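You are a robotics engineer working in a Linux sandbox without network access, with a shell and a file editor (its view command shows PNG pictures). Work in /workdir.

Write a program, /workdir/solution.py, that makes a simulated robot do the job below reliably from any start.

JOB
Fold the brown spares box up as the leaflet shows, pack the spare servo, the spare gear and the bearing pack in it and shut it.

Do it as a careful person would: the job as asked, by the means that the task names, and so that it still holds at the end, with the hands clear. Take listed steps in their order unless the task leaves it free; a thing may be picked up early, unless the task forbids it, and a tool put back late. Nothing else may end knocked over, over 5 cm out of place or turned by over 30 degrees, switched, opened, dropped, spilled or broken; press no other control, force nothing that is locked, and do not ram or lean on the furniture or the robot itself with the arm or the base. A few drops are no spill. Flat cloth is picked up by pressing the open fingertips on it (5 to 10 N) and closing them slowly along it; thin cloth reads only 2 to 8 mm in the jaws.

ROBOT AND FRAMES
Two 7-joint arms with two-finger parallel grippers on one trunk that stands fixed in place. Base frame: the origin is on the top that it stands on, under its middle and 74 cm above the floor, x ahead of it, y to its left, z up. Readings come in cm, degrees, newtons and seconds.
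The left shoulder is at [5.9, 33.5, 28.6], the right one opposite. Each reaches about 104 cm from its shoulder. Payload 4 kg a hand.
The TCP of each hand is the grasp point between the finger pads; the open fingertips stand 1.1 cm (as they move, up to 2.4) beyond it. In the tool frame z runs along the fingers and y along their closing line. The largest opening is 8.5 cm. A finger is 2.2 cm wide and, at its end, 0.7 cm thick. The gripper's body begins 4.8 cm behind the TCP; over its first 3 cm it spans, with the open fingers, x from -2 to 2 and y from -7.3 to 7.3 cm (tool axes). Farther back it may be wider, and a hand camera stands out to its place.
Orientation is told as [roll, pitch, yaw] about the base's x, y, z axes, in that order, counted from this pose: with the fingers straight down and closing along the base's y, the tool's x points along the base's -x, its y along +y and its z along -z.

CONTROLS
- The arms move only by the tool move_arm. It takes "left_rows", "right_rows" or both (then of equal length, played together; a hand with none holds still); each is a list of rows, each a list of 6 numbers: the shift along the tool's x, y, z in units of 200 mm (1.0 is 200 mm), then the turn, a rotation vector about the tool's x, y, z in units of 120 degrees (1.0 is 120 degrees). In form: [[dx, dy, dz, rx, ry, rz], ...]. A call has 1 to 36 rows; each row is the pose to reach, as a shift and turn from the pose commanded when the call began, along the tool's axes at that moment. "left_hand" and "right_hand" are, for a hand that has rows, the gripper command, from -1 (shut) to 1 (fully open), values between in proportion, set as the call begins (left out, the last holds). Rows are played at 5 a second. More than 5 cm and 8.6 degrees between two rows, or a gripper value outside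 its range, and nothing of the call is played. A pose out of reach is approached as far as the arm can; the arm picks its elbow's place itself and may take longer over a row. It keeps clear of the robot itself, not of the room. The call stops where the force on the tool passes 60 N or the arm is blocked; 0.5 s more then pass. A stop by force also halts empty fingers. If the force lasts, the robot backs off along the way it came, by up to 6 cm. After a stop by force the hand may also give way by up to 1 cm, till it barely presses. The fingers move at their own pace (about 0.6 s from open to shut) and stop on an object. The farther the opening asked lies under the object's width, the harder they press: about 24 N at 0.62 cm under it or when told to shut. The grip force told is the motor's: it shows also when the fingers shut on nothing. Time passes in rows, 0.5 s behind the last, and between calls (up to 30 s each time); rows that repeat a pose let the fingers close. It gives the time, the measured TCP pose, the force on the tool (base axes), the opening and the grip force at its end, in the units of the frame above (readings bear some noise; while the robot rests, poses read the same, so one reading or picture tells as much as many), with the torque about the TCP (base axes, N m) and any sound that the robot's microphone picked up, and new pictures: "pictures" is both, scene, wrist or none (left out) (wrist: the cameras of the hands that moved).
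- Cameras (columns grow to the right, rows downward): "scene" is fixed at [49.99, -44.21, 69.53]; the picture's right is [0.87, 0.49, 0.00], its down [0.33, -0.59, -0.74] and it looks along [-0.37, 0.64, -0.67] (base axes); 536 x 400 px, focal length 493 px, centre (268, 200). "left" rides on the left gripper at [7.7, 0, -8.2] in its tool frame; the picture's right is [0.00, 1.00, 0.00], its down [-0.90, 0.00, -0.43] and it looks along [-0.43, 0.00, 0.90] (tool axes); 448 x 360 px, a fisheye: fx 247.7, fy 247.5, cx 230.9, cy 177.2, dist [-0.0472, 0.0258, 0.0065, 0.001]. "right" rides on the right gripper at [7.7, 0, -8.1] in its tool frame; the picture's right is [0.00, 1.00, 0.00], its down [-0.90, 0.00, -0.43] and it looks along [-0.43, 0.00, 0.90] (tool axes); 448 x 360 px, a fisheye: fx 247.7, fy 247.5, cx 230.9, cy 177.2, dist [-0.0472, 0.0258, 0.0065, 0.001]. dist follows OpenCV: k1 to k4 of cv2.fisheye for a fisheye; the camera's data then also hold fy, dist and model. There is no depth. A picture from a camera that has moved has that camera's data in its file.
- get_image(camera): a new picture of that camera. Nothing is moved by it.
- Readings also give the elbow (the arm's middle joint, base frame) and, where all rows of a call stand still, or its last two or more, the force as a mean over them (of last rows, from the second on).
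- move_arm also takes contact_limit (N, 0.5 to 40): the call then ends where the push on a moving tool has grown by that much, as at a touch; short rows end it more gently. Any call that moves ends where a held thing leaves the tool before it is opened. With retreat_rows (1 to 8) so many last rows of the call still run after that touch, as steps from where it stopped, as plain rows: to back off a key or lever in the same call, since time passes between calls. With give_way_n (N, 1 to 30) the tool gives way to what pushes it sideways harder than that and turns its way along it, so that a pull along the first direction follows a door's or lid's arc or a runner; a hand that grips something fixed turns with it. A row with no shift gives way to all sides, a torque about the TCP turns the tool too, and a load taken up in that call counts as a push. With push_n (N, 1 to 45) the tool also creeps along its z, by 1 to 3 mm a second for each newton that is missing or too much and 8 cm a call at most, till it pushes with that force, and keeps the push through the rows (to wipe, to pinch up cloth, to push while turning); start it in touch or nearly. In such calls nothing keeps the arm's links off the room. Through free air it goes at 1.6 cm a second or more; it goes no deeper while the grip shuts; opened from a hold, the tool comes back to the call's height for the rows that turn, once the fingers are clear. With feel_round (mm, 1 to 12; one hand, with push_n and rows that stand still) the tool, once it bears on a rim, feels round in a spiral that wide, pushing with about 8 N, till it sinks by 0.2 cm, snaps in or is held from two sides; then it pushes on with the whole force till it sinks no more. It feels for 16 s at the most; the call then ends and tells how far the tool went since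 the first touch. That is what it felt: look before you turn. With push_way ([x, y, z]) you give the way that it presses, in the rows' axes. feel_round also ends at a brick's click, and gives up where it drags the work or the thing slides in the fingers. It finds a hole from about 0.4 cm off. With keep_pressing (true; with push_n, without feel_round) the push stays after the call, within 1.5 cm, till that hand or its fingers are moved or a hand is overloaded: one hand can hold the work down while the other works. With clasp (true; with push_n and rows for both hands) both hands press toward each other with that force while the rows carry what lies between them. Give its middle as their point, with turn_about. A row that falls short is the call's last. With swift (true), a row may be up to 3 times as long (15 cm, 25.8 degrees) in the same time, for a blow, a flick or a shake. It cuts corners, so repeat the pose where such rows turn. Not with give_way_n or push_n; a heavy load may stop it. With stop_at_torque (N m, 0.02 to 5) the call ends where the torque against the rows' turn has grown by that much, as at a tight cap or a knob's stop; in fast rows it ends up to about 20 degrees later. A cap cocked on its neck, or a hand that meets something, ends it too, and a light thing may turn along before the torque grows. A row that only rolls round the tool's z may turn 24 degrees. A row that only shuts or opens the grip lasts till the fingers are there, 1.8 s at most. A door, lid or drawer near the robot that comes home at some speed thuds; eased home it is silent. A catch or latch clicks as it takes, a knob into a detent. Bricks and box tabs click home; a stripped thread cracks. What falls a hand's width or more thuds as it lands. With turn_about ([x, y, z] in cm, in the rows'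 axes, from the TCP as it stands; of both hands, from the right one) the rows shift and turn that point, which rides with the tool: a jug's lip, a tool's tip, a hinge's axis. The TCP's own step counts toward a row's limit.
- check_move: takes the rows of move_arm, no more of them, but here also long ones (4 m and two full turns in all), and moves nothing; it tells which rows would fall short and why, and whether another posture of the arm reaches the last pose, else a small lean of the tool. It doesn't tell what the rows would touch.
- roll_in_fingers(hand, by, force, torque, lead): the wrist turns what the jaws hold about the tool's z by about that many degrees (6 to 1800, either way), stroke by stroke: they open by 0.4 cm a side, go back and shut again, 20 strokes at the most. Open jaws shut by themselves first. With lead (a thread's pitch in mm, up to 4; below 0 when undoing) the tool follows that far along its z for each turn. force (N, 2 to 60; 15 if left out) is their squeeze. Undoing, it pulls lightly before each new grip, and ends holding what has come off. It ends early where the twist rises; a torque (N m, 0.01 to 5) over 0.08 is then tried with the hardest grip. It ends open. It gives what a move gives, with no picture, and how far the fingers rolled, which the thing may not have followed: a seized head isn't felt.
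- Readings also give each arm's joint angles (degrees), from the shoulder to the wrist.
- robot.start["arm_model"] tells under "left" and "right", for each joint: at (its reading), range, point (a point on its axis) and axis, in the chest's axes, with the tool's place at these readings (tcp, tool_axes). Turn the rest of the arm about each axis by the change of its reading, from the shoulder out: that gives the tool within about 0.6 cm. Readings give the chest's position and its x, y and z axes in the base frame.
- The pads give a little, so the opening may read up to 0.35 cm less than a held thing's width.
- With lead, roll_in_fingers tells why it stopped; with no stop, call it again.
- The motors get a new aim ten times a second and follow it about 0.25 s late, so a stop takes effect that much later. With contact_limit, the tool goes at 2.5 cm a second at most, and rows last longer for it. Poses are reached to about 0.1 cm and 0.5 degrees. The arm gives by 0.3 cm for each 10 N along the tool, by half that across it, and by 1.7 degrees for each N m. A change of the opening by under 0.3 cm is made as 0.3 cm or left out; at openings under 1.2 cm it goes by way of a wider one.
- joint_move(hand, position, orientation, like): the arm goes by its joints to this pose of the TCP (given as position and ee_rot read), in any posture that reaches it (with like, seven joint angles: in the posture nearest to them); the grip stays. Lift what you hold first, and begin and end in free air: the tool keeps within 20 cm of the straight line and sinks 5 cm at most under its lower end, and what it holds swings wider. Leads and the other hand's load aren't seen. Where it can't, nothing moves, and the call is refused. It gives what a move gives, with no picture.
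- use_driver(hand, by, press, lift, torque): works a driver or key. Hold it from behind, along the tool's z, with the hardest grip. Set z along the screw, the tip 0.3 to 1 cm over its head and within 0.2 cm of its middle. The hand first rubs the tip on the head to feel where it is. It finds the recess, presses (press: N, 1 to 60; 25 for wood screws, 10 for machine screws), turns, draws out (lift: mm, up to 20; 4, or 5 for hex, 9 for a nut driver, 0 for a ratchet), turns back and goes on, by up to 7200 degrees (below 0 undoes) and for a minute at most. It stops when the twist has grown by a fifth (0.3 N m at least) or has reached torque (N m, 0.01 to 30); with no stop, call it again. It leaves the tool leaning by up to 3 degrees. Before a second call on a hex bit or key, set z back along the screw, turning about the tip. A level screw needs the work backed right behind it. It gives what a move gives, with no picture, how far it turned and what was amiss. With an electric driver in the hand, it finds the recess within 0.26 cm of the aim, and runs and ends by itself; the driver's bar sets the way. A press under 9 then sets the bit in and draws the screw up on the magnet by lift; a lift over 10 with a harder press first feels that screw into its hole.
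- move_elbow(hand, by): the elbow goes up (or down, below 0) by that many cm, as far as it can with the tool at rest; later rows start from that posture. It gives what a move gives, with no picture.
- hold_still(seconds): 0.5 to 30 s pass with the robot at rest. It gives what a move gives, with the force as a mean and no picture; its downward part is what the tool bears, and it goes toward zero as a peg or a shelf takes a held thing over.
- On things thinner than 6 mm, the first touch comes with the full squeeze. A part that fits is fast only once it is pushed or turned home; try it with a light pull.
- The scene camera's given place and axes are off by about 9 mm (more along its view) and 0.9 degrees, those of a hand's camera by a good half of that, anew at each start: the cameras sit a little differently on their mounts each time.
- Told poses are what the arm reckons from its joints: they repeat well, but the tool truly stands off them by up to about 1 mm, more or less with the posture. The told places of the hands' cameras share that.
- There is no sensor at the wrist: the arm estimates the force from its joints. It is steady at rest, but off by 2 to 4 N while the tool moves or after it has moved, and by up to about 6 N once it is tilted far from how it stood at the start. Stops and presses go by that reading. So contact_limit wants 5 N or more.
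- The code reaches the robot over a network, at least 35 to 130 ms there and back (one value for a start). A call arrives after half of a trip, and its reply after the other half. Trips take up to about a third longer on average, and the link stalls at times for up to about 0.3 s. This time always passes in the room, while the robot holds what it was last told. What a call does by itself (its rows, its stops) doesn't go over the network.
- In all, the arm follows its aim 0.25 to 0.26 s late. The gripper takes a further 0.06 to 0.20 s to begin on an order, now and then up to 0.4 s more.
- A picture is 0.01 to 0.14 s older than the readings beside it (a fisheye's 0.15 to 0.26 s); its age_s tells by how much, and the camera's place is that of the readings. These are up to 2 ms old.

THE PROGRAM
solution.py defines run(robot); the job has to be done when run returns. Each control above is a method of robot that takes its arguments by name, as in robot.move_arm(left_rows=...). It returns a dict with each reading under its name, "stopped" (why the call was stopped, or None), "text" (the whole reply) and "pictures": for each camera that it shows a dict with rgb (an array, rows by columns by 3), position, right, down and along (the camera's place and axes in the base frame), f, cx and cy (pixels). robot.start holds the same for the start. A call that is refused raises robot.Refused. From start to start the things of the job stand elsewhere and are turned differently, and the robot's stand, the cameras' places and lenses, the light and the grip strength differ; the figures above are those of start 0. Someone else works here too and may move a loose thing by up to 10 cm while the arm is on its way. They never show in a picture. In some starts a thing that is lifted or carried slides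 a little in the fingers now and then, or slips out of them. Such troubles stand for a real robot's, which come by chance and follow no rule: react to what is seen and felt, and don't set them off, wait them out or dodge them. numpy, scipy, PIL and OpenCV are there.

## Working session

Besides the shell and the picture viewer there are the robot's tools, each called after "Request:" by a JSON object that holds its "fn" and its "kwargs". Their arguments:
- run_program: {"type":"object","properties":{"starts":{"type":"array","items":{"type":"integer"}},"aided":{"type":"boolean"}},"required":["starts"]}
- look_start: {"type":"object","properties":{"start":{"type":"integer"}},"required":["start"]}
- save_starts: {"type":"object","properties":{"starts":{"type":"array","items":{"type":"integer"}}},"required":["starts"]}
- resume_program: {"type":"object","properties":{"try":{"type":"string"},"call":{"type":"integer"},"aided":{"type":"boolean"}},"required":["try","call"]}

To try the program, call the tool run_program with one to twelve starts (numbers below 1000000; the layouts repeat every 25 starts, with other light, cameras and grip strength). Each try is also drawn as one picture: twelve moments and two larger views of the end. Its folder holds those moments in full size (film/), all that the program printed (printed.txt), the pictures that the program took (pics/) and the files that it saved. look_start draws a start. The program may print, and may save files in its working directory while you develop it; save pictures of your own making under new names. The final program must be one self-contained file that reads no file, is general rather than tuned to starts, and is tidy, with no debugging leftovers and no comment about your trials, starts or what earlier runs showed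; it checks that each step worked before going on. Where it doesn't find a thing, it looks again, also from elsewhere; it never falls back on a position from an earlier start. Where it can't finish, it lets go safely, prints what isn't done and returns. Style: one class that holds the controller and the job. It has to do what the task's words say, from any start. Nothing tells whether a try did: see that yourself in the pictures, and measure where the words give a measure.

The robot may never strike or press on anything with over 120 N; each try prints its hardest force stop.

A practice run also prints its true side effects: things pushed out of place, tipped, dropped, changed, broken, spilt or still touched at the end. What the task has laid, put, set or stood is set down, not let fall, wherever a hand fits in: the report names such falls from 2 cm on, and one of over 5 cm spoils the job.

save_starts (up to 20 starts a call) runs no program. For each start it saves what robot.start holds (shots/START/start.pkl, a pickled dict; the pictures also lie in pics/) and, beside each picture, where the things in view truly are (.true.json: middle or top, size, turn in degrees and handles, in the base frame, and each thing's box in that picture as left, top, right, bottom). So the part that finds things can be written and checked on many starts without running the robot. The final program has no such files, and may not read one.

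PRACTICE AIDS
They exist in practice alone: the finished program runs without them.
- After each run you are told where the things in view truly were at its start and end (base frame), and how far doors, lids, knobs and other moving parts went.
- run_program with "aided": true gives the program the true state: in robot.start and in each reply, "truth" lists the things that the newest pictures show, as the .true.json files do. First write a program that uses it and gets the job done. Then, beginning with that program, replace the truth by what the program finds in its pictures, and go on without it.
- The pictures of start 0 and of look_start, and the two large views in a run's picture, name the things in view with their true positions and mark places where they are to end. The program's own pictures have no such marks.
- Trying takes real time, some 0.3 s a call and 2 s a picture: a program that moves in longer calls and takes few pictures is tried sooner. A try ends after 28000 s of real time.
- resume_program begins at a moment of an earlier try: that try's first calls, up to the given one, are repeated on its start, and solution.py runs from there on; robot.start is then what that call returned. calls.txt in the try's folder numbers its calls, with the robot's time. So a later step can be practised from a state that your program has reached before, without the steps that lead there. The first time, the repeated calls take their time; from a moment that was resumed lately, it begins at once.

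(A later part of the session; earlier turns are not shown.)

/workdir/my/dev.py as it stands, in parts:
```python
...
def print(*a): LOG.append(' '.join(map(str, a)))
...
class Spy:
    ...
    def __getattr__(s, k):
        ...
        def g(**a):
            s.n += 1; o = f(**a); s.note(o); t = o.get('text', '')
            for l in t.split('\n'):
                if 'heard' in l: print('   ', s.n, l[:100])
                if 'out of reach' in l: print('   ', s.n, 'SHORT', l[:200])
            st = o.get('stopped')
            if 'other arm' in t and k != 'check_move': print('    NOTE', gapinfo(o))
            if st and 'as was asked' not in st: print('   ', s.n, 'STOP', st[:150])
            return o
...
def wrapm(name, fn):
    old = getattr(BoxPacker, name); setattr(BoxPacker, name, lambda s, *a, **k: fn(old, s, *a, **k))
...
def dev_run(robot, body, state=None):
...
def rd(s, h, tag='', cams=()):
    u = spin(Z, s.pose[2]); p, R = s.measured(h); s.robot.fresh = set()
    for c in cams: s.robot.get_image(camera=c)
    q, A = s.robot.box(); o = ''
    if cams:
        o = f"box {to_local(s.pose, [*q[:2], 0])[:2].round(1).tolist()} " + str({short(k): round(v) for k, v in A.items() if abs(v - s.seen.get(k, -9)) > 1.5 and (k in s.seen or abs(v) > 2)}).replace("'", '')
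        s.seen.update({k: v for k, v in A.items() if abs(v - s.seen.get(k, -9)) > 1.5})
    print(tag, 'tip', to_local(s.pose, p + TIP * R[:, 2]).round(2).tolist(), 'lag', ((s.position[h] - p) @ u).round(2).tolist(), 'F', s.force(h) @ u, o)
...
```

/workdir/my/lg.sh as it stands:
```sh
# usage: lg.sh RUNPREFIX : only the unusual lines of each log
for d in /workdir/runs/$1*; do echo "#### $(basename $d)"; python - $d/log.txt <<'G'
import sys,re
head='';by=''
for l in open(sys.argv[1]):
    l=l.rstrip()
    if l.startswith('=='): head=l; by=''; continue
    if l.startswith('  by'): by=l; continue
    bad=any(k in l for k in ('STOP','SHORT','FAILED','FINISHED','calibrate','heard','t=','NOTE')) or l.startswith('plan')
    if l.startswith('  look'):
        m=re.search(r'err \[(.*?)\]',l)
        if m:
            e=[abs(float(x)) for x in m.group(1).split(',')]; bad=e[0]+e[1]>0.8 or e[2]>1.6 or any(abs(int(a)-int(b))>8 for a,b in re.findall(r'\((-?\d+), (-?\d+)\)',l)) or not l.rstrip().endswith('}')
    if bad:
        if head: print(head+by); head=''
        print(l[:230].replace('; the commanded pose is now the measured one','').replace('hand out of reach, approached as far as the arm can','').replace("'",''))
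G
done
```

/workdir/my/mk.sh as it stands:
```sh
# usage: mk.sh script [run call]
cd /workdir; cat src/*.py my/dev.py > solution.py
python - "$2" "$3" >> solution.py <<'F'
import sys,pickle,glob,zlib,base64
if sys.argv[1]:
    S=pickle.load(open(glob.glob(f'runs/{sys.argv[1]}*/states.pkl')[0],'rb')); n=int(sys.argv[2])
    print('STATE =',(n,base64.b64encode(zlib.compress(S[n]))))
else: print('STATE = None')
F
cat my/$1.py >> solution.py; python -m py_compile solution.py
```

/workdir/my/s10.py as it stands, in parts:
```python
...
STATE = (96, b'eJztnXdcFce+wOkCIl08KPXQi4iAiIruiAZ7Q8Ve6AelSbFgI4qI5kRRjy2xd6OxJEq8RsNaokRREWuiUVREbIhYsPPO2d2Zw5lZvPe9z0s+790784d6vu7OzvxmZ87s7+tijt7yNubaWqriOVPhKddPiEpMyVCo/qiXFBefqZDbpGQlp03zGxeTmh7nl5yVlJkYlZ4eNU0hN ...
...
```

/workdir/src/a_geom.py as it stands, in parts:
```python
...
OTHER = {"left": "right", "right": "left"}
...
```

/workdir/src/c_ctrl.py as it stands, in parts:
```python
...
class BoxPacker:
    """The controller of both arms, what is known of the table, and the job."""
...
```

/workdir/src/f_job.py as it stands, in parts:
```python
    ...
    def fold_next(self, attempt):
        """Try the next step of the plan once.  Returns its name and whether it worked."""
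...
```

Request:
{"fn": "run_program", "kwargs": {"starts": [6,8,9,11,12,13], "aided": true}}

```text
start 6: the program ran to its end; ended at 1288 s after 759 calls; force stops 0; side effects: none; picture: runs/085_start6/film.png
truly, at the start (base frame, cm): brown spares box middle [8.8, -17.6, 0.2], turned 168.0 degrees; spare servo middle [24.5, 16.8, 1.0], turned 75.0 degrees; brown spares box inside top [8.8, -17.8, 0.3], turned 168.0 degrees; spare gear middle [7.3, 9.0, 1.0], turned -72.0 degrees; bearing pack middle [21.6, -44.3, 1.1], turned -123.0 degrees; box leaflet middle [43.7, -11.5, 13.3], turned -75.0 degrees; brown spares box left front ear middle [22.8, -10.2, 0.2], turned to -0.0 degrees (shut 90.0, open 0.0); brown spares box left side middle [20.6, -20.2, 0.2], turned to 0.0 degrees (shut 90.0, open 0.0); brown spares box inner wall middle [12.1, -2.5, 0.2], turned to 0.0 degrees (shut 90.0, open 0.0); brown spares box wall top middle [11.6, -5.1, 0.2], turned to -0.0 degrees (shut 90.0, open 0.0); brown spares box front wall middle [11.0, -7.8, 0.2], turned to -0.0 degrees (shut 90.0, open 0.0); brown spares box left back ear middle [18.5, -30.0, 0.2], turned to 0.0 degrees (shut 90.0, open 0.0)
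truly, at the end (base frame, cm): box leaflet middle [43.7, -11.5, 13.3], turned -75.0 degrees
truly, parts that move: brown spares box left front ear turns from 90 (shut) to 0 (open) degrees: -0 at the start, -14.3 to 158.3 on the way, 89.6 at the end; brown spares box left side turns from 90 (shut) to 0 (open) degrees: 0 at the start, 0 to 141.4 on the way, 89.7 at the end; brown spares box inner wall turns from 90 (shut) to 0 (open) degrees: 0 at the start, 0 to 124.8 on the way, 98.2 at the end; brown spares box wall top turns from 90 (shut) to 0 (open) degrees: -0 at the start, -2.1 to 84.5 on the way, 81.7 at the end; brown spares box front wall turns from 90 (shut) to 0 (open) degrees: -0 at the start, -0.1 to 91.2 on the way, 89.5 at the end; brown spares box left back ear turns from 90 (shut) to 0 (open) degrees: 0 at the start, -14.3 to 161.1 on the way, 89.4 at the end; brown spares box right front ear turns from 90 (shut) to 0 (open) degrees: -0 at the start, -9.7 to 154.2 on the way, 89.6 at the end; brown spares box right side turns from 90 (shut) to 0 (open) degrees: 0 at the start, 0 to 139.2 on the way, 89.6 at the end
FINISHED

start 8: the program ran to its end; ended at 1181 s after 669 calls; force stops 1, the hardest at 60 N; side effects: none; picture: runs/085_start8/film.png
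truly, at the start (base frame, cm): brown spares box middle [25.0, 13.7, 0.2], turned 1.0 degrees; spare servo middle [29.3, -24.5, 1.0], turned -69.0 degrees; brown spares box inside top [25.0, 13.9, 0.3], turned 1.0 degrees; spare gear middle [24.6, -12.7, 1.0], turned 172.0 degrees; bearing pack middle [21.1, 67.6, 1.1], turned -98.0 degrees; brown spares box right front ear middle [37.3, 3.8, 0.2], turned to -0.0 degrees (shut 90.0, open 0.0); brown spares box right side middle [37.0, 14.0, 0.2], turned to 0.0 degrees (shut 90.0, open 0.0); brown spares box front wall middle [25.2, 3.6, 0.2], turned to -0.0 degrees (shut 90.0, open 0.0); brown spares box wall top middle [25.3, 0.9, 0.2], turned to -0.0 degrees (shut 90.0, open 0.0); brown spares box inner wall middle [25.4, -1.8, 0.2], turned to 0.0 degrees (shut 90.0, open 0.0); brown spares box right back ear middle [36.8, 24.0, 0.2], turned to 0.0 degrees (shut 90.0, open 0.0); brown spares box back wall middle [24.7, 23.8, 0.2], turned to -0.0 degrees (shut 90.0, open 0.0); brown spares box left front ear middle [13.2, 3.2, 0.2], turned to -0.0 degrees (shut 90.0, open 0.0); brown spares box left side middle [12.9, 13.4, 0.2], turned to 0.0 degrees (shut 90.0, open 0.0); brown spares box right lid wing middle [35.5, 33.9, 0.2], turned to 0.0 degrees (shut 90.0, open 0.0); brown spares box left back ear middle [12.7, 23.4, 0.2], turned to 0.0 degrees (shut 90.0, open 0.0)
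truly, at the end (base frame, cm): brown spares box middle [34.0, -0.7, 0.2], turned 4.0 degrees; spare servo middle [28.9, 1.0, 1.3], turned -32.0 degrees; brown spares box inside top [34.0, -0.6, 0.3], turned 4.0 degrees; spare gear middle [34.0, 5.6, 1.6], turned 138.0 degrees; bearing pack middle [38.7, 1.0, 1.4], turned 149.0 degrees; brown spares box wall top middle [34.5, -8.2, 5.3], turned to 2.4 degrees (shut 90.0, open 0.0); brown spares box inner wall middle [34.3, -5.9, 6.4], turned to 66.7 degrees (shut 90.0, open 0.0); brown spares box front wall middle [34.5, -8.3, 2.6], turned to 92.0 degrees (shut 90.0, open 0.0); brown spares box left front ear middle [23.5, -11.2, 2.6], turned to 34.6 degrees (shut 90.0, open 0.0); brown spares box right front ear middle [45.9, -9.7, 2.6], turned to 34.7 degrees (shut 90.0, open 0.0); brown spares box left side middle [22.1, -1.6, 1.1], turned to 22.7 degrees (shut 90.0, open 0.0); brown spares box right side middle [45.8, 0.1, 1.1], turned to 22.6 degrees (shut 90.0, open 0.0); brown spares box left back ear middle [22.7, 5.6, 3.6], turned to 93.8 degrees (shut 90.0, open 0.0); brown spares box right back ear middle [44.3, 7.2, 3.6], turned to 92.3 degrees (shut 90.0, open 0.0); brown spares box back wall middle [33.3, 9.1, 1.2], turned to 26.3 degrees (shut 90.0, open 0.0)
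truly, parts that move: brown spares box right front ear turns from 90 (shut) to 0 (open) degrees: -0 at the start, -17.6 to 162.1 on the way, 34.7 at the end; brown spares box right side turns from 90 (shut) to 0 (open) degrees: 0 at the start, 0 to 142.4 on the way, 22.6 at the end; brown spares box front wall turns from 90 (shut) to 0 (open) degrees: -0 at the start, -0.9 to 141.2 on the way, 92 at the end; brown spares box wall top turns from 90 (shut) to 0 (open) degrees: -0 at the start, -2.1 to 11.1 on the way, 2.4 at the end; brown spares box inner wall turns from 90 (shut) to 0 (open) degrees: 0 at the start, 0 to 120.7 on the way, 66.7 at the end; brown spares box right back ear turns from 90 (shut) to 0 (open) degrees: 0 at the start, -17.6 to 155.7 on the way, 92.3 at the end; brown spares box back wall turns from 90 (shut) to 0 (open) degrees: -0 at the start, -0.1 to 81.2 on the way, 26.3 at the end; brown spares box left front ear turns from 90 (shut) to 0 (open) degrees: -0 at the start, -4.4 to 157.5 on the way, 34.6 at the end
UNFINISHED Unfinished('the box was lost from sight') 669 ['do_steps:1958', 'fold_next:1915', 'engage:1797', 'look:1601']

start 9: the program ran to its end; ended at 1115 s after 650 calls; force stops 0; side effects: none; picture: runs/085_start9/film.png
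truly, at the start (base frame, cm): brown spares box middle [26.1, -26.3, 0.2], turned -20.0 degrees; spare servo middle [26.2, -51.5, 1.0], turned 91.0 degrees; brown spares box inside top [26.2, -26.2, 0.3], turned -20.0 degrees; spare gear middle [21.9, -61.0, 1.0], turned 47.0 degrees; bearing pack middle [8.9, 15.2, 1.1], turned -118.0 degrees; brown spares box lid flap middle [35.8, 0.7, 0.2], turned to 0.0 degrees (shut 90.0, open 0.0); brown spares box lid middle [32.7, -7.8, 0.2], turned to 0.0 degrees (shut 90.0, open 0.0); brown spares box right lid wing middle [43.2, -11.2, 0.2], turned to 0.0 degrees (shut 90.0, open 0.0); brown spares box left lid wing middle [22.4, -3.8, 0.2], turned to 0.0 degrees (shut 90.0, open 0.0); brown spares box back wall middle [29.5, -16.8, 0.2], turned to -0.0 degrees (shut 90.0, open 0.0); brown spares box right back ear middle [40.8, -20.9, 0.2], turned to 0.0 degrees (shut 90.0, open 0.0); brown spares box left back ear middle [18.1, -12.8, 0.2], turned to 0.0 degrees (shut 90.0, open 0.0); brown spares box right front ear middle [34.0, -40.0, 0.2], turned to -0.0 degrees (shut 90.0, open 0.0); brown spares box right side middle [37.5, -30.4, 0.2], turned to 0.0 degrees (shut 90.0, open 0.0); brown spares box inner wall middle [20.9, -40.9, 0.2], turned to 0.0 degrees (shut 90.0, open 0.0); brown spares box wall top middle [21.8, -38.4, 0.2], turned to -0.0 degrees (shut 90.0, open 0.0)
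truly, at the end (base frame, cm): brown spares box middle [32.8, -14.5, 0.2], turned -4.0 degrees
truly, parts that move: brown spares box lid flap turns from 90 (shut) to 0 (open) degrees: 0 at the start, 0 to 97.7 on the way, 84.5 at the end; brown spares box lid turns from 90 (shut) to 0 (open) degrees: 0 at the start, -0.2 to 94.6 on the way, 94.6 at the end; brown spares box right lid wing turns from 90 (shut) to 0 (open) degrees: 0 at the start, 0 to 162.2 on the way, 96.4 at the end; brown spares box left lid wing turns from 90 (shut) to 0 (open) degrees: 0 at the start, 0 to 158.7 on the way, 94.3 at the end; brown spares box back wall turns from 90 (shut) to 0 (open) degrees: -0 at the start, -0.2 to 90.7 on the way, 87.5 at the end; brown spares box right back ear turns from 90 (shut) to 0 (open) degrees: 0 at the start, -14.6 to 157.7 on the way, 89.4 at the end; brown spares box left back ear turns from 90 (shut) to 0 (open) degrees: 0 at the start, -4.9 to 159.7 on the way, 89.6 at the end; brown spares box right front ear turns from 90 (shut) to 0 (open) degrees: -0 at the start, -14.6 to 159.5 on the way, 89.6 at the end
FINISHED

start 11: the program ran to its end; ended at 1062 s after 633 calls; force stops 0; side effects: none; picture: runs/085_start11/film.png
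truly, at the start (base frame, cm): brown spares box middle [8.7, 15.9, 0.2], turned -171.0 degrees; spare servo middle [32.1, 42.4, 1.0], turned 49.0 degrees; brown spares box inside top [8.7, 15.7, 0.3], turned -171.0 degrees; spare gear middle [22.0, 40.2, 1.0], turned 1.0 degrees; bearing pack middle [13.0, -21.7, 1.1], turned 163.0 degrees; box leaflet middle [43.5, 1.6, 13.3], turned -103.0 degrees; brown spares box left lid wing middle [22.7, -2.1, 0.2], turned to 0.0 degrees (shut 90.0, open 0.0); brown spares box left back ear middle [22.1, 7.8, 0.2], turned to 0.0 degrees (shut 90.0, open 0.0); brown spares box left side middle [20.6, 17.7, 0.2], turned to 0.0 degrees (shut 90.0, open 0.0); brown spares box lid middle [11.7, -3.5, 0.2], turned to 0.0 degrees (shut 90.0, open 0.0); brown spares box lid flap middle [13.1, -12.5, 0.2], turned to 0.0 degrees (shut 90.0, open 0.0); brown spares box back wall middle [10.3, 5.9, 0.2], turned to -0.0 degrees (shut 90.0, open 0.0)
truly, at the end (base frame, cm): brown spares box middle [29.0, 33.7, 0.2], turned -21.0 degrees; spare servo middle [53.9, 30.2, 1.0], turned 120.0 degrees; brown spares box inside top [29.1, 33.8, 0.3], turned -21.0 degrees; spare gear middle [53.9, -34.0, 1.0], turned -59.0 degrees; brown spares box lid middle [35.9, 52.0, 0.2], turned to 0.0 degrees (shut 90.0, open 0.0); brown spares box lid flap middle [39.1, 60.6, 0.2], turned to 0.4 degrees (shut 90.0, open 0.0); brown spares box back wall middle [32.6, 43.1, 0.2], turned to -0.0 degrees (shut 90.0, open 0.0); brown spares box right back ear middle [38.2, 38.2, 2.6], turned to 87.9 degrees (shut 90.0, open 0.0); brown spares box left back ear middle [25.0, 42.8, 2.6], turned to 93.1 degrees (shut 90.0, open 0.0); brown spares box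 right lid wing middle [46.4, 48.5, 0.2], turned to 0.4 degrees (shut 90.0, open 0.0); brown spares box left lid wing middle [25.7, 56.2, 0.2], turned to 0.3 degrees (shut 90.0, open 0.0); brown spares box right side middle [38.1, 30.3, 2.6], turned to 88.8 degrees (shut 90.0, open 0.0); brown spares box left side middle [20.0, 37.1, 2.6], turned to 88.8 degrees (shut 90.0, open 0.0); brown spares box wall top middle [26.5, 26.8, 5.0], turned to 82.9 degrees (shut 90.0, open 0.0); brown spares box inner wall middle [26.6, 27.1, 2.7], turned to 96.1 degrees (shut 90.0, open 0.0); brown spares box front wall middle [26.3, 26.5, 2.6], turned to 89.4 degrees (shut 90.0, open 0.0)
truly, parts that move: brown spares box left lid wing turns from 90 (shut) to 0 (open) degrees: 0 at the start, 0 to 0.3 on the way, 0.3 at the end; brown spares box left back ear turns from 90 (shut) to 0 (open) degrees: 0 at the start, -7.7 to 156.1 on the way, 93.1 at the end; brown spares box left side turns from 90 (shut) to 0 (open) degrees: 0 at the start, 0 to 138.3 on the way, 88.8 at the end; brown spares box lid turns from 90 (shut) to 0 (open) degrees: 0 at the start, -0.3 to 0.8 on the way, 0 at the end; brown spares box lid flap turns from 90 (shut) to 0 (open) degrees: 0 at the start, 0 to 0.6 on the way, 0.4 at the end; brown spares box back wall turns from 90 (shut) to 0 (open) degrees: -0 at the start, -0.3 to 0.3 on the way, -0 at the end; brown spares box left front ear turns from 90 (shut) to 0 (open) degrees: -0 at the start, -7.8 to 159.6 on the way, 89.6 at the end; brown spares box inner wall turns from 90 (shut) to 0 (open) degrees: 0 at the start, 0 to 124.7 on the way, 96.1 at the end
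UNFINISHED Unfinished('the lid flap did not stay folded') 633 ['do_steps:1963']

start 12: the program ran to its end; ended at 1192 s after 687 calls; force stops 0; side effects: none; picture: runs/085_start12/film.png
truly, at the start (base frame, cm): brown spares box middle [23.5, -25.2, 0.2], turned 12.0 degrees; spare servo middle [26.6, -60.3, 1.0], turned 134.0 degrees; brown spares box inside top [23.4, -25.0, 0.3], turned 12.0 degrees; spare gear middle [27.5, -48.9, 1.0], turned -12.0 degrees; brown spares box right back ear middle [33.2, -12.9, 0.2], turned to 0.0 degrees (shut 90.0, open 0.0); brown spares box right side middle [35.3, -22.7, 0.2], turned to 0.0 degrees (shut 90.0, open 0.0); brown spares box right lid wing middle [30.1, -3.4, 0.2], turned to 0.0 degrees (shut 90.0, open 0.0); brown spares box inner wall middle [26.6, -40.4, 0.2], turned to 0.0 degrees (shut 90.0, open 0.0); brown spares box right front ear middle [37.4, -32.7, 0.2], turned to -0.0 degrees (shut 90.0, open 0.0); brown spares box wall top middle [26.1, -37.7, 0.2], turned to -0.0 degrees (shut 90.0, open 0.0); brown spares box front wall middle [25.5, -35.1, 0.2], turned to -0.0 degrees (shut 90.0, open 0.0); brown spares box back wall middle [21.4, -15.3, 0.2], turned to -0.0 degrees (shut 90.0, open 0.0)
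truly, at the end (base frame, cm): brown spares box middle [35.3, -1.7, 0.2], turned -3.0 degrees; brown spares box inside top [35.3, -1.5, 0.3], turned -3.0 degrees
truly, parts that move: brown spares box right back ear turns from 90 (shut) to 0 (open) degrees: 0 at the start, -13.4 to 158.1 on the way, 89.4 at the end; brown spares box right side turns from 90 (shut) to 0 (open) degrees: 0 at the start, 0 to 141 on the way, 89.6 at the end; brown spares box right lid wing turns from 90 (shut) to 0 (open) degrees: 0 at the start, 0 to 161.6 on the way, 95.9 at the end; brown spares box inner wall turns from 90 (shut) to 0 (open) degrees: 0 at the start, 0 to 125.6 on the way, 98.2 at the end; brown spares box right front ear turns from 90 (shut) to 0 (open) degrees: -0 at the start, -13.4 to 158.6 on the way, 89.6 at the end; brown spares box wall top turns from 90 (shut) to 0 (open) degrees: -0 at the start, -0.6 to 84.1 on the way, 81.4 at the end; brown spares box front wall turns from 90 (shut) to 0 (open) degrees: -0 at the start, -0.8 to 92.3 on the way, 89.5 at the end; brown spares box back wall turns from 90 (shut) to 0 (open) degrees: -0 at the start, -0.2 to 90.6 on the way, 87.5 at the end
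FINISHED

start 13: the program ran to its end; ended at 1359 s after 773 calls; force stops 0; side effects: none; picture: runs/085_start13/film.png
truly, at the start (base frame, cm): brown spares box middle [13.6, 16.5, 0.2], turned -3.0 degrees; spare servo middle [25.2, -4.2, 1.0], turned 153.0 degrees; brown spares box inside top [13.6, 16.6, 0.3], turned -3.0 degrees; spare gear middle [12.9, -13.5, 1.0], turned -72.0 degrees; bearing pack middle [3.9, 61.7, 1.1], turned 139.0 degrees; brown spares box right front ear middle [25.2, 5.7, 0.2], turned to -0.0 degrees (shut 90.0, open 0.0); brown spares box right side middle [25.6, 15.9, 0.2], turned to 0.0 degrees (shut 90.0, open 0.0); brown spares box right back ear middle [26.0, 25.9, 0.2], turned to 0.0 degrees (shut 90.0, open 0.0); brown spares box front wall middle [13.1, 6.4, 0.2], turned to -0.0 degrees (shut 90.0, open 0.0); brown spares box wall top middle [13.0, 3.7, 0.2], turned to -0.0 degrees (shut 90.0, open 0.0); brown spares box inner wall middle [12.9, 1.0, 0.2], turned to 0.0 degrees (shut 90.0, open 0.0); brown spares box back wall middle [14.0, 26.5, 0.2], turned to -0.0 degrees (shut 90.0, open 0.0); brown spares box right lid wing middle [25.5, 35.9, 0.2], turned to 0.0 degrees (shut 90.0, open 0.0)
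truly, at the end (base frame, cm): brown spares box middle [24.1, 38.2, 0.2], turned -2.0 degrees; brown spares box inside top [24.1, 38.4, 0.3], turned -2.0 degrees
truly, parts that move: brown spares box right front ear turns from 90 (shut) to 0 (open) degrees: -0 at the start, -14.4 to 160.4 on the way, 89.6 at the end; brown spares box right side turns from 90 (shut) to 0 (open) degrees: 0 at the start, 0 to 141.4 on the way, 89.6 at the end; brown spares box right back ear turns from 90 (shut) to 0 (open) degrees: 0 at the start, -14.3 to 156.3 on the way, 89.4 at the end; brown spares box front wall turns from 90 (shut) to 0 (open) degrees: -0 at the start, -0 to 91 on the way, 89.5 at the end; brown spares box wall top turns from 90 (shut) to 0 (open) degrees: -0 at the start, -1.5 to 80.9 on the way, 78.1 at the end; brown spares box inner wall turns from 90 (shut) to 0 (open) degrees: 0 at the start, 0 to 124.8 on the way, 100.9 at the end; brown spares box back wall turns from 90 (shut) to 0 (open) degrees: -0 at the start, -0.2 to 90.6 on the way, 87.5 at the end; brown spares box right lid wing turns from 90 (shut) to 0 (open) degrees: 0 at the start, 0 to 159 on the way, 94.5 at the end
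FINISHED
```

```bash
cd /workdir; sh my/lg.sh 085_start8 | cut -c1-200; sh my/lg.sh 085_start11| cut -c1-200
```

```text
#### 085_start8
plan [25. 14.  1.] 69s  | [34.  3.  1.] rs:2 ls:2 rfe:0 rbe:5 lfe:2 lbe:1 iw:2 fw:4 wt:5 rlw:2 lf:5 llw:6 bw:4 lid:5
    13 SHORT right : row 1
    16 SHORT left : row 1
    17 SHORT right : row 1
    26 SHORT left : row 1
    38 SHORT left : row 1
    55 SHORT left : row 1
    64 SHORT left : row 1
    70 SHORT left : row 1
    73 SHORT right : row 1
    78 SHORT right : row 1
    83 SHORT right : row 1
== 123 left side t=234
    125 SHORT left : row 1
    128 SHORT right : row 1
    129 SHORT left : row 1
== 186 right back ear t=345
    188 SHORT right : row 1
    191 SHORT right : row 1
== 212 left front ear t=397
    214 SHORT right : row 1
  look 238 [33.8  4.   1. ] err [-0.57, -0.28, -1.19]  {lfe: (95, 94)}
== 297 front wall t=539
    299 SHORT left : row 1
    302 SHORT right : row 1
== 326 wall top t=584
    328 SHORT right : row 1
    331 SHORT right : row 1
    345 STOP stopped in row 34 (right hand): the force on the tool passed its limit at 60 N (the readings are from after the stop); the commanded pose is now the m
  look 354 [33.9  3.9  0. ] err [0.13, -0.09, 0.52]  {fw: (40, 42), wt: (39, 0), iw: (72, 54)}
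  FAILED wall top
== 354 wall top t=637  by right x -0.0 -1.0 0.0 z 0.0 0.0 -1.0 hold 0.0 5.9 3.0 z -0.0 -0.6 -0.8
  look 389 [33.9  3.9  0. ] err [-1.0, -0.04, -1.9]  {rfe: (90, 46), rs: (90, 19), fw: (76, 97), wt: (90, 2), iw: (90, 52), lfe: (90, 45), ls: (90, 19)}
  FAILED wall top
== 389 wall top t=693
  look 397 [33.9  3.9  0. ] err [-1.31, -0.37, -2.56]  {rfe: (90, 45), rs: (90, 19), fw: (76, 95), wt: (90, 2), iw: (90, 52), lfe: (90, 44), ls: (90, 19)}
  look 424 [33.9  3.9  0. ] err [-0.05, -0.12, 0.34]  {rfe: (90, 38), rs: (90, 22), fw: (85, 96), wt: (90, 2), iw: (90, 59), lfe: (90, 38), ls: (90, 22)}
== 424 right lid wing t=747
    426 SHORT left : row 1
    430 SHORT right : row 1
  look 462 [34.  4.  1.] err [0.06, -0.16, -0.32]  {rs: (90, 22), wt: (90, 2), iw: (90, 59), ls: (90, 22), rlw: (92, 97)}
== 462 lid flap t=821
    464 SHORT right : row 1
    467 SHORT left : row 1
    468 SHORT right : row 1
  look 496 [34.   4.2  1. ] err [0.02, 0.03, -0.55]  {rs: (90, 22), wt: (90, 2), iw: (90, 59), ls: (90, 22), lf: (46, 46)}
== 496 left lid wing t=870
    500 SHORT right : row 1
  look 531 [34.2  4.2  1. ] err [0.12, -0.18, 0.01]  {rs: (90, 22), iw: (90, 59), ls: (90, 22), llw: (94, 93)}
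== 531 back wall t=938
    534 SHORT right : row 1
    537 SHORT left : row 1
  look 559 [34.2  3.1  1. ] err [-0.19, -0.03, -0.55]  {rs: (90, 22), fw: (85, 95), wt: (90, 2), iw: (90, 67), bw: (36, 37), lfe: (90, 37), ls: (90, 22), lid: (1, 0)}
== 559 pack spare servo
    561 SHORT right : row 1
    564 SHORT left : row 1
    565 SHORT right : row 1
    574 SHORT right : row 1
== 584 pack spare gear
    586 SHORT right : row 1
    589 SHORT left : row 1
    590 SHORT right : row 1
    599 SHORT left : row 1
    600 SHORT right : row 1
== 610 pack bearing pack
    612 SHORT left : row 1
    613 SHORT right : row 1
    622 SHORT left : row 1
    623 SHORT right : row 1
== 633 lid t=1106
    637 SHORT left : row 1
    657 SHORT left : row 1
    660 SHORT right : row 1
    661 SHORT left : row 1
    666 SHORT left : row 1
UNFINISHED Unfinished(the box was lost from sight) 669 [do_steps:1958, fold_next:1915, engage:1797, look:1601]
t=1181 calls=669 real=749
#### 085_start11
plan [   9.   16. -171.] 46s  | [  12.   14. -171.] ls:9 | [  30.   37. -231.] rs:8 lfe:4 rfe:5 | [ 30.  37. -21.] rbe:10 lbe:6 iw:3 fw:6 wt:8 lf:4 llw:8 | [  30.   37. -351.] rlw:7 bw:5 lid:6
    21 SHORT left : row 1
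    33 SHORT left : row 1
    36 SHORT left : row 1
    46 SHORT right : row 1
    58 SHORT right : row 1
    62 SHORT left : row 1
    85 SHORT right : row 1
    108 SHORT left : row 1
    117 SHORT left : row 1
    120 SHORT left : row 1
    125 SHORT right : row 1
    126 SHORT left : row 1
    132 SHORT left : row 1
== 137 left side t=254
    139 SHORT right : row 1
    140 SHORT left : row 1
    143 SHORT right : row 1
== 172 right side t=319
    174 SHORT left : row 1
    175 SHORT right : row 1
    178 SHORT right : row 1
    179 SHORT left : row 1
    196 SHORT right : row 1
    197 SHORT left : row 1
    200 SHORT left : row 1
    201 SHORT right : row 1
== 230 left front ear t=410
    232 SHORT right : row 1
    233 SHORT left : row 1
    236 SHORT left : row 1
== 257 right front ear t=466
    259 SHORT left : row 1
    260 SHORT right : row 1
    263 SHORT right : row 1
    264 SHORT left : row 1
== 288 right back ear t=524
    306 SHORT left : row 1
    310 SHORT left : row 1
    328 SHORT left : row 1
    331 SHORT right : row 1
    332 SHORT left : row 1
== 353 left back ear t=638
    356 SHORT right : row 1
    357 SHORT left : row 1
    360 SHORT left : row 1
    361 SHORT right : row 1
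== 383 inner wall t=698
    385 SHORT left : row 1
    388 SHORT left : row 1
== 418 front wall t=750
    420 SHORT left : row 1
    423 SHORT right : row 1
    424 SHORT left : row 1
== 448 wall top t=794
    450 SHORT right : row 1
    484 heard: click, click
== 496 lid flap t=874
    498 SHORT left : row 1
    501 SHORT left : row 1
    511 STOP stopped in row 8 (right hand): the arm was blocked (hand on something outside)
  edge False -1.87 lag 0.08 z -0.03 F 2.9 0.8 NOTE
  FAILED lid flap
== 531 lid flap t=924
    533 SHORT left : row 1
    536 SHORT left : row 1
    546 STOP stopped in row 8 (right hand): the arm was blocked
  edge False -1.7 lag 0.17 z -0.01 F 5.4 1.7 NOTE
  FAILED lid flap
== 566 lid flap t=973
    568 SHORT left : row 1
    580 STOP stopped in row 8 (right hand): the arm was blocked
  edge False -1.59 lag 0.11 z -0.08 F 3.9 0.4 NOTE
  FAILED lid flap
== 599 lid flap t=1015
    603 SHORT left : row 1
    613 STOP stopped in row 8 (right hand): the arm was blocked
  edge False -1.87 lag 0.23 z -0.03 F 4.0 0.1 NOTE
  FAILED lid flap
UNFINISHED Unfinished(the lid flap did not stay folded) 633 [do_steps:1963]
t=1062 calls=633 real=637
```

```bash
cd /workdir; sed -i "s/if 'out of reach' in l: print/if 'out of reach' in l and k != 'move_elbow': print/" my/dev.py; sed -i "s/    if l.startswith('=='): head=l/    if l.endswith('arm can: row 1'): continue\n    if l.startswith('=='): head=l/" my/lg.sh; for s in 6 9 12 13; do sh my/lg.sh 085_start$s | cut -c1-170 | grep -v "^== .* t=[0-9]*$"; done; grep -A22 "== 496" runs/085_start11/log.txt | grep -v SHORT | cut -c1-200; ls runs/085_start11/pics | awk -F_ '$1>500 && $1<535' | tr '\n' ' '; ls runs/085_start8/pics | awk -F_ '$1>320 && $1<400' | tr '\n' ' '; cat my/tile.py
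```

```text
#### 085_start6
plan [  9. -17. 168.] 58s  | [  9. -17. 168.] ls:10 | [ 36.  28. 108.] rs:7 rfe:2 lfe:3 lbe:7 | [ 27.  25. 303.] rbe:3 iw:4 fw:5 wt:6 rlw:8 llw:7 lf:7 bw:6 | [ 27.  22. 3
== 435 wall top t=731  by right x -0.0 -1.0 0.0 z -0.2 0.0 -1.0 hold 0.0 5.9 3.0 z -0.0 -0.6 -0.8
    473 heard: click, click
== 718 lid t=1190  by left x 0.0 1.0 -0.3 z -0.0 -0.3 -1.0 hold -0.0 -4.8 7.2 z 0.0 0.5 -0.9
FINISHED
t=1288 calls=759 real=783
#### 085_start9
plan [ 26. -26. -20.] 92s  | [ 32.  -2. -20.] rs:2 ls:2 rfe:0 rbe:4 lfe:5 lbe:8 iw:5 fw:3 wt:3 | [ 32. -14.  -5.] rlw:1 lf:5 llw:3 bw:2 lid:5
== 84 right side t=167  by left x 1.0 -0.0 0.0 z 0.0 0.0 -1.0 hold -5.3 0.0 2.9 z 0.3 -0.0 -0.9
  look 122 [ 32.2  -1.8 -21. ] err [-0.05, 0.08, 0.45]  {rs: (75, 84)}
== 122 left side t=228  by right x 1.0 -0.0 0.0 z 0.0 0.0 -1.0 hold 4.0 4.0 2.9 z -0.4 -0.4 -0.8
  look 159 [ 32.3  -1.9 -20. ] err [0.04, 0.04, -0.04]  {rs: (75, 84), ls: (82, 81)}
== 325 wall top t=578  by right x -0.0 -1.0 0.0 z -0.2 0.0 -1.0 hold 0.0 5.9 3.0 z -0.0 -0.6 -0.8
    359 heard: click, click
== 551 pack spare gear
    560 STOP stopped in row 2 (right hand): the held thing left the tool
== 613 lid t=1028  by left x 0.0 0.9 -0.5 z -0.0 -0.5 -0.9 hold 0.6 -4.8 7.1 z -0.3 0.5 -0.9
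FINISHED
t=1114 calls=650 real=788
#### 085_start12
    1 SHORT left : row 2 (row 2: joint 6 at its end (1 is at the shoulder); short by 0.9 cm and 0.0 degrees)
  calibrate False [  20.7  -14.6 -164. ] [ 23.5 -25.2  12. ]
plan [ 23. -25.  12.] 62s  | [35.  0. 12.] rs:2 ls:1 rbe:5 rfe:1 lfe:4 lbe:1 iw:3 fw:7 wt:7 rlw:2 lf:5 llw:6 bw:4 | [35. -1. -3.] lid:4
== 377 wall top t=651  by right x -0.0 -1.0 0.0 z -0.2 0.0 -1.0 hold 0.0 5.9 3.0 z -0.0 -0.6 -0.8
    413 heard: click, click
== 497 left lid wing t=850  by right x -1.0 0.0 0.0 z 0.0 0.2 -1.0 hold 3.6 24.6 2.9 z -0.2 -0.2 -0.9
  look 536 [36.   0.2 12. ] err [-0.06, -0.02, 0.03]  {llw: (109, 91)}
== 536 back wall t=923  by left x -0.0 -1.0 0.0 z -0.2 0.0 -1.0 hold 1.0 -1.0 2.9 z -0.4 0.4 -0.8
  look 566 [36.1  0.3 12. ] err [-0.03, -0.08, -0.8]  {bw: (34, 40), lid: (9, 0)}
  look 575 [36.1  0.3 12. ] err [-0.25, 0.09, -1.19]  {lid: (9, 0), llw: (109, 91)}
== 652 lid t=1106  by left x 0.0 0.9 -0.5 z -0.0 -0.5 -0.9 hold -0.0 -4.8 7.2 z 0.0 0.5 -0.9
  look 683 [35.3 -1.7 -3. ] err [-0.09, -0.1, 0.14]  {bw: (87, 88), lid: (91, 94), llw: (109, 91)}
FINISHED
t=1192 calls=687 real=749
#### 085_start13
plan [14. 17. -3.] 72s  | [23. 12. -3.] rs:3 ls:3 rfe:1 | [23.  2. -3.] rbe:8 lbe:1 | [23. 20. -3.] lfe:4 iw:5 fw:7 wt:7 rlw:6 lf:7 | [23. -3. -3.] llw:4 bw:6 | [24. 38. 
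== 402 wall top t=701  by right x 0.0 1.0 0.0 z 0.4 -0.0 -0.9 hold 1.0 3.5 2.9 z -0.4 -0.4 -0.8
    447 heard: click, click
  look 457 [22.6 19.5  0. ] err [0.14, -0.44, -0.67]  {fw: (94, 90), wt: (90, 81)}
== 457 right lid wing t=789  by right x 1.0 -0.0 -0.0 z 0.0 0.4 -0.9 hold -4.5 22.4 3.0 z -0.0 -0.6 -0.8
  look 495 [22.4 19.4 -1. ] err [0.17, 0.04, 0.11]  {wt: (90, 80), rlw: (96, 95)}
== 495 lid flap t=859  by left x 0.0 1.0 -0.0 z -0.2 0.0 -1.0 hold -0.0 15.7 2.7 z 0.0 0.3 -0.9
  look 527 [22.5 19.7 -1. ] err [-0.09, -0.21, 0.04]  {wt: (90, 80), lf: (40, 44)}
== 527 left lid wing t=899  by right x -1.0 0.0 0.0 z 0.0 0.2 -1.0 hold 3.6 24.6 2.9 z -0.2 -0.2 -0.9
  look 584 [22.9 -3.1 -3. ] err [0.07, -0.06, 0.69]  {wt: (90, 80), llw: (114, 95)}
== 584 back wall t=1002  by left x -0.0 -1.0 0.0 z -0.4 0.0 -0.9 hold 1.0 -1.0 2.9 z -0.4 0.4 -0.8
  look 614 [22.9 -3.  -3. ] err [0.1, -0.08, 0.85]  {wt: (90, 80), bw: (30, 40), lid: (12, 0)}
  look 636 [24.  37.5 -3. ] err [-0.03, 0.21, 1.99]  {wt: (90, 80), bw: (30, 40), lid: (12, 0), llw: (114, 95)}
== 636 pack spare servo
    646 STOP stopped in row 2 (left hand): the held thing left the tool
== 700 pack bearing pack
  NOTE seek 721 bearing pack
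== 734 lid t=1262  by left x 0.0 0.9 -0.5 z -0.0 -0.5 -0.9 hold -0.0 -4.8 7.2 z 0.0 0.5 -0.9
  look 769 [24.1 38.2 -2. ] err [0.08, -0.28, 0.15]  {wt: (90, 78), iw: (90, 101), bw: (84, 88), lid: (94, 94), llw: (114, 94)}
FINISHED
t=1359 calls=773 real=801
== 496 lid flap t=874
  by left x 0.0 1.0 0.0 z 0.0 0.0 -1.0 hold -0.0 15.1 2.6 z 0.0 0.6 -0.8
    511 STOP stopped in row 8 (right hand): the arm was blocked (hand on something outside); the commanded pose is now the measured one
  hold [-0.11, 0.74] [-0.8  0.9  4.5] 
  edge False -1.87 lag 0.08 z -0.03 F 2.9 0.8 NOTE
  look 531 [ 29.7  36.4 -22. ] err [0.0, 0.13, 0.17]  {'lf': (0, 0)}
  FAILED lid flap
== 531 lid flap t=924
  by left x 0.0 1.0 0.0 z 0.0 0.0 -1.0 hold 3.0 16.6 3.0 z 0.0 0.6 -0.8
    546 STOP stopped in row 8 (right hand): the arm was blocked; the commanded pose is now the measured one
  hold [-0.12, 0.87] [ 1.6 -0.7  3.5] 
  edge False -1.7 lag 0.17 z -0.01 F 5.4 1.7 NOTE
  look 566 [ 29.8  35.5 -21. ] err [-0.02, 0.07, 0.44]  {'lf': (-2, 0)}
  FAILED lid flap
== 566 lid flap t=973
  by left x 0.0 1.0 0.0 z 0.2 -0.0 -1.0 hold -0.0 15.1 3.0 z 0.0 0.6 -0.8
    580 STOP stopped in row 8 (right hand): the arm was blocked; the commanded pose is now the measured one
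  hold [-0.1, 0.63] [-3.2  0.6  3.8] 
530_left.json 530_left.png 531_right.json 531_right.png 532_scene.json 532_scene.png 324_left.json 324_left.png 325_right.json 325_right.png 326_scene.json 326_scene.png 334_left.json 334_left.png 335_right.json 335_right.png 336_scene.json 336_scene.png 354_left.json 354_left.png 355_right.json 355_right.png 356_scene.json 356_scene.png 364_left.json 364_left.png 365_right.json 365_right.png 366_scene.json 366_scene.png 383_left.json 383_left.png 384_right.json 384_right.png 385_scene.json 385_scene.png 391_left.json 391_left.png 392_right.json 392_right.png 393_scene.json 393_scene.png import sys,cv2,numpy as np,glob
run=sys.argv[1]; cols=int(sys.argv[2]); ims=[]
for n in sys.argv[3:]:
    f=glob.glob(f'runs/{run}/pics/{n}*.png')[0]; im=cv2.imread(f); im=cv2.resize(im,(536,400)); cv2.putText(im,n,(5,20),0,0.6,(0,0,255),2); ims.append(im)
while len(ims)%cols: ims.append(ims[0]*0)
cv2.imwrite('my/m.png',np.vstack([np.hstack(ims[i:i+cols]) for i in range(0,len(ims),cols)]))
```

```bash
cd /workdir; grep -v SHORT runs/085_start8/log.txt | sed -n '/== 186/,/== 389/p' | cut -c1-200; sed -n 336,350p runs/085_start8/calls.txt | cut -c1-200; python my/tile.py 085_start8 3 334 335 336 354 355 356
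```

```text
== 186 right back ear t=345
  by left x 1.0 -0.0 0.0 z -0.0 -0.3 -1.0 hold -4.6 -2.4 2.9 z 0.2 -0.2 -0.9
  hold [0.02, 0.02] [-4.  -7.8 37.6] 
  look 212 [33.8  4.   1. ] err [-0.16, -0.28, -0.24]  {'rbe': (92, 93)}
== 212 left front ear t=397
  by right x 0.7 0.7 0.0 z 0.0 0.0 -1.0 hold 4.0 10.8 3.0 z -0.0 -0.3 -0.9
  hold [0.0, 0.0] [-4.4  6.  39.6] 
  look 238 [33.8  4.   1. ] err [-0.57, -0.28, -1.19]  {'lfe': (95, 94)}
== 238 left back ear t=446
  look 246 [33.8  4.   1. ] err [-0.32, -0.07, -0.81]  {}
  by right x 0.0 1.0 0.0 z 0.0 0.0 -1.0 hold 5.0 11.0 2.9 z -0.4 -0.4 -0.8
  hold [0.04, 0.03] [-2.6  6.4 39. ] 
  look 263 [33.8  4.   1. ] err [-0.08, -0.08, -0.46]  {'lbe': (98, 94)}
== 263 inner wall t=493
  by right x 0.0 1.0 0.0 z 0.0 0.0 -1.0 hold 0.6 5.1 2.9 z -0.2 -0.2 -0.9
  hold [-0.0, -0.01] [-5.8  8.3 37.7] 
  edge True -0.27 lag 0.58 z -0.02 F 15.6 8.4 
  look 297 [33.8  4.   0. ] err [0.0, -0.13, 0.06]  {'iw': (69, 68)}
== 297 front wall t=539
  by right x 1.0 -0.0 0.0 z 0.0 0.0 -1.0 hold 0.0 5.4 2.6 z -0.0 -0.6 -0.8
  hold [-0.01, 0.0] [-3.3  7.9 37.7] 
  look 326 [33.8  4.   0. ] err [-0.06, 0.01, 0.06]  {'fw': (50, 50), 'iw': (35, 35)}
== 326 wall top t=584
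  by right x -0.0 -1.0 0.0 z -0.2 0.0 -1.0 hold 0.0 5.9 3.0 z -0.0 -0.6 -0.8
  hold [-0.03, 0.05] [-4.   9.4 45.8] 
    345 STOP stopped in row 34 (right hand): the force on the tool passed its limit at 60 N (the readings are from after the stop); the commanded pose is now the m
  look 354 [33.9  3.9  0. ] err [0.13, -0.09, 0.52]  {'fw': (40, 42), 'wt': (39, 0), 'iw': (72, 54)}
  FAILED wall top
== 354 wall top t=637
  by right x -0.0 -1.0 0.0 z 0.0 0.0 -1.0 hold 0.0 5.9 3.0 z -0.0 -0.6 -0.8
  hold [0.01, 0.02] [-2.2  9.1 45. ] 
  look 389 [33.9  3.9  0. ] err [-1.0, -0.04, -1.9]  {'rfe': (90, 46), 'rs': (90, 19), 'fw': (76, 97), 'wt': (90, 2), 'iw': (90, 52), 'lfe': (90, 45), 'ls': (90, 19)}
  FAILED wall top
== 389 wall top t=693
336 602.5 s get_image
337 603.6 s move_arm
338 604.4 s move_arm
339 605.4 s move_arm
340 607.8 s move_arm
341 610.0 s move_arm
342 611.0 s move_arm
343 615.0 s move_arm
344 622.8 s move_arm
345 630.0 s move_arm
346 630.8 s move_arm
347 632.2 s move_arm
348 633.8 s move_arm
349 635.2 s move_arm
350 636.2 s move_arm
```

View /workdir/my/m.png

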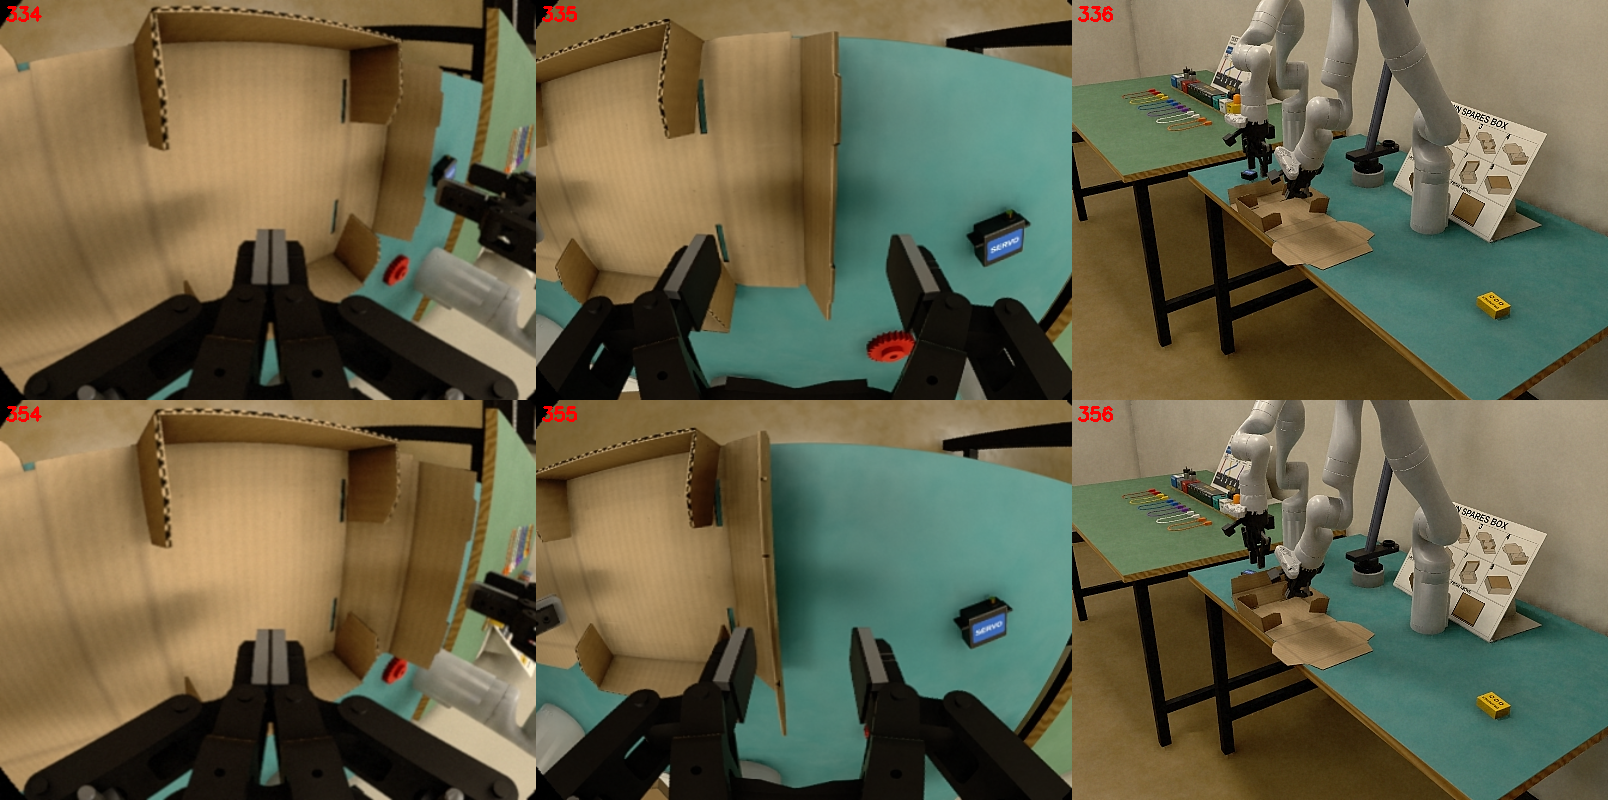

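```bash
cd /workdir; python my/tile.py 085_start8 3 364 365 366 383 384 385; ls runs/085_start8/film; cat runs/085_start8/pics/366_scene.json | head -c 600
```

```text
00_0s.png
01_78s.png
02_156s.png
03_234s.png
04_411s.png
05_540s.png
06_638s.png
07_706s.png
08_841s.png
09_938s.png
10_1107s.png
11_1181s.png
{"position": [100.91, 122.14, 67.36], "right": [-0.8081, 0.5891, 0.0], "down": [0.2443, 0.3351, -0.91], "along": [-0.5361, -0.7353, -0.4147], "f": 549.5, "cx": 268.0, "cy": 200.0, "age_s": 0.015}
```

View /workdir/my/m.png

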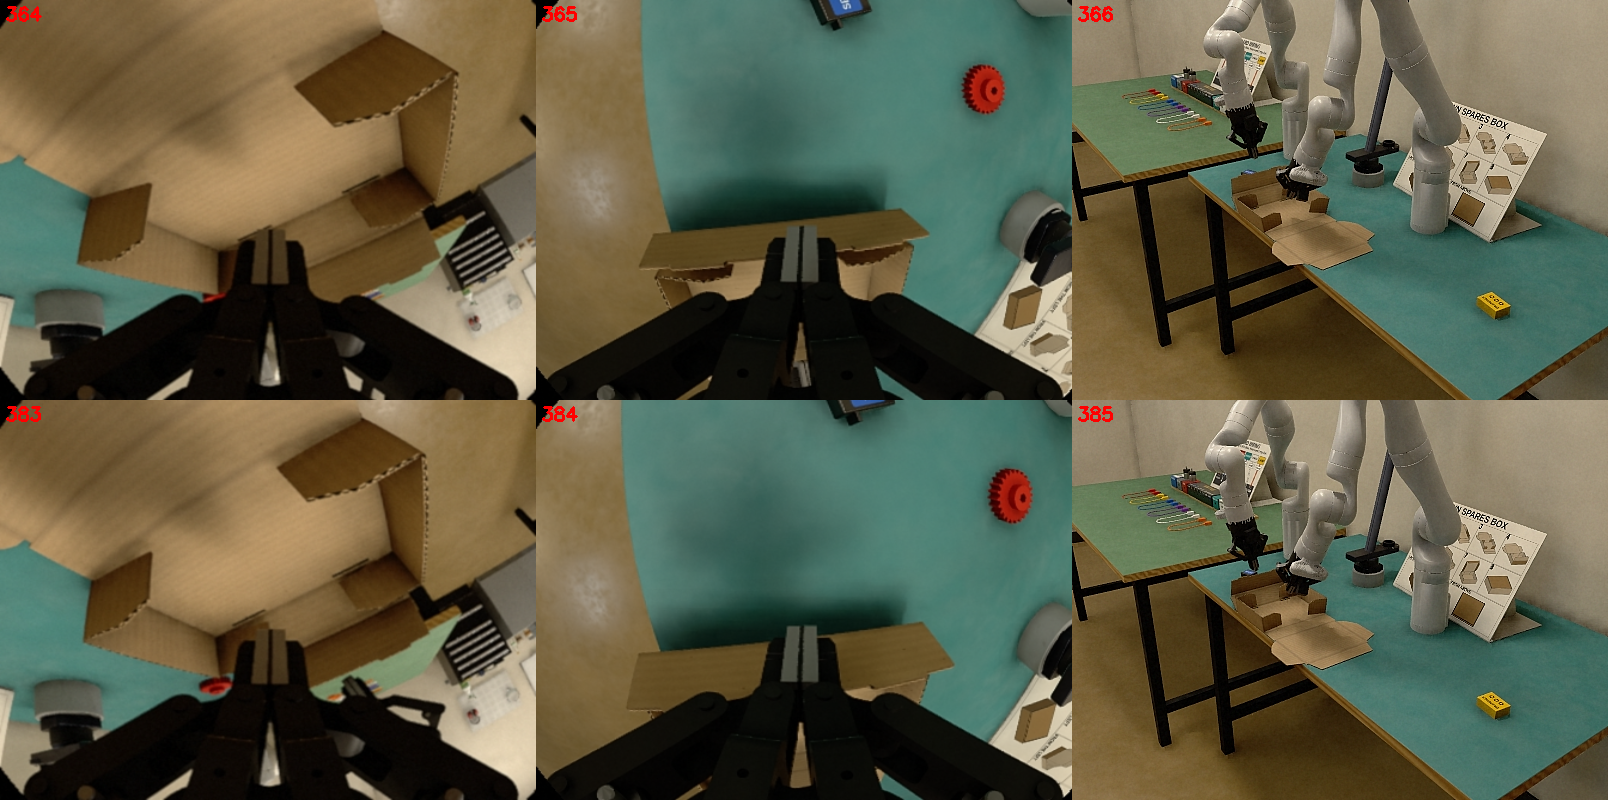

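```bash
cd /workdir; cat > my/x8.py <<'E'
_follow = BoxPacker.follow
def follow(s, hand, places, turns=None, step=4.0, **o):
    if getattr(s, 'trace', 0) and len(places) > 3:
        for p in places:
            r = _follow(s, hand, [p], turns, step, **o); rd(s, hand, 'p', ['scene', OTHER[hand]])
            if r: return r
        return None
    return _follow(s, hand, places, turns, step, **o)
BoxPacker.follow = follow
def _latch(old, s, hand):
    s.trace = 1; old(s, hand); s.trace = 0
wrapm('latch_inner_wall', _latch)
def body(b): print(b.fold_next(0))
def run(robot): dev_run(robot, body, STATE)
E
sh my/mk.sh x8 085_start8 326
```

```text
(no output)
```

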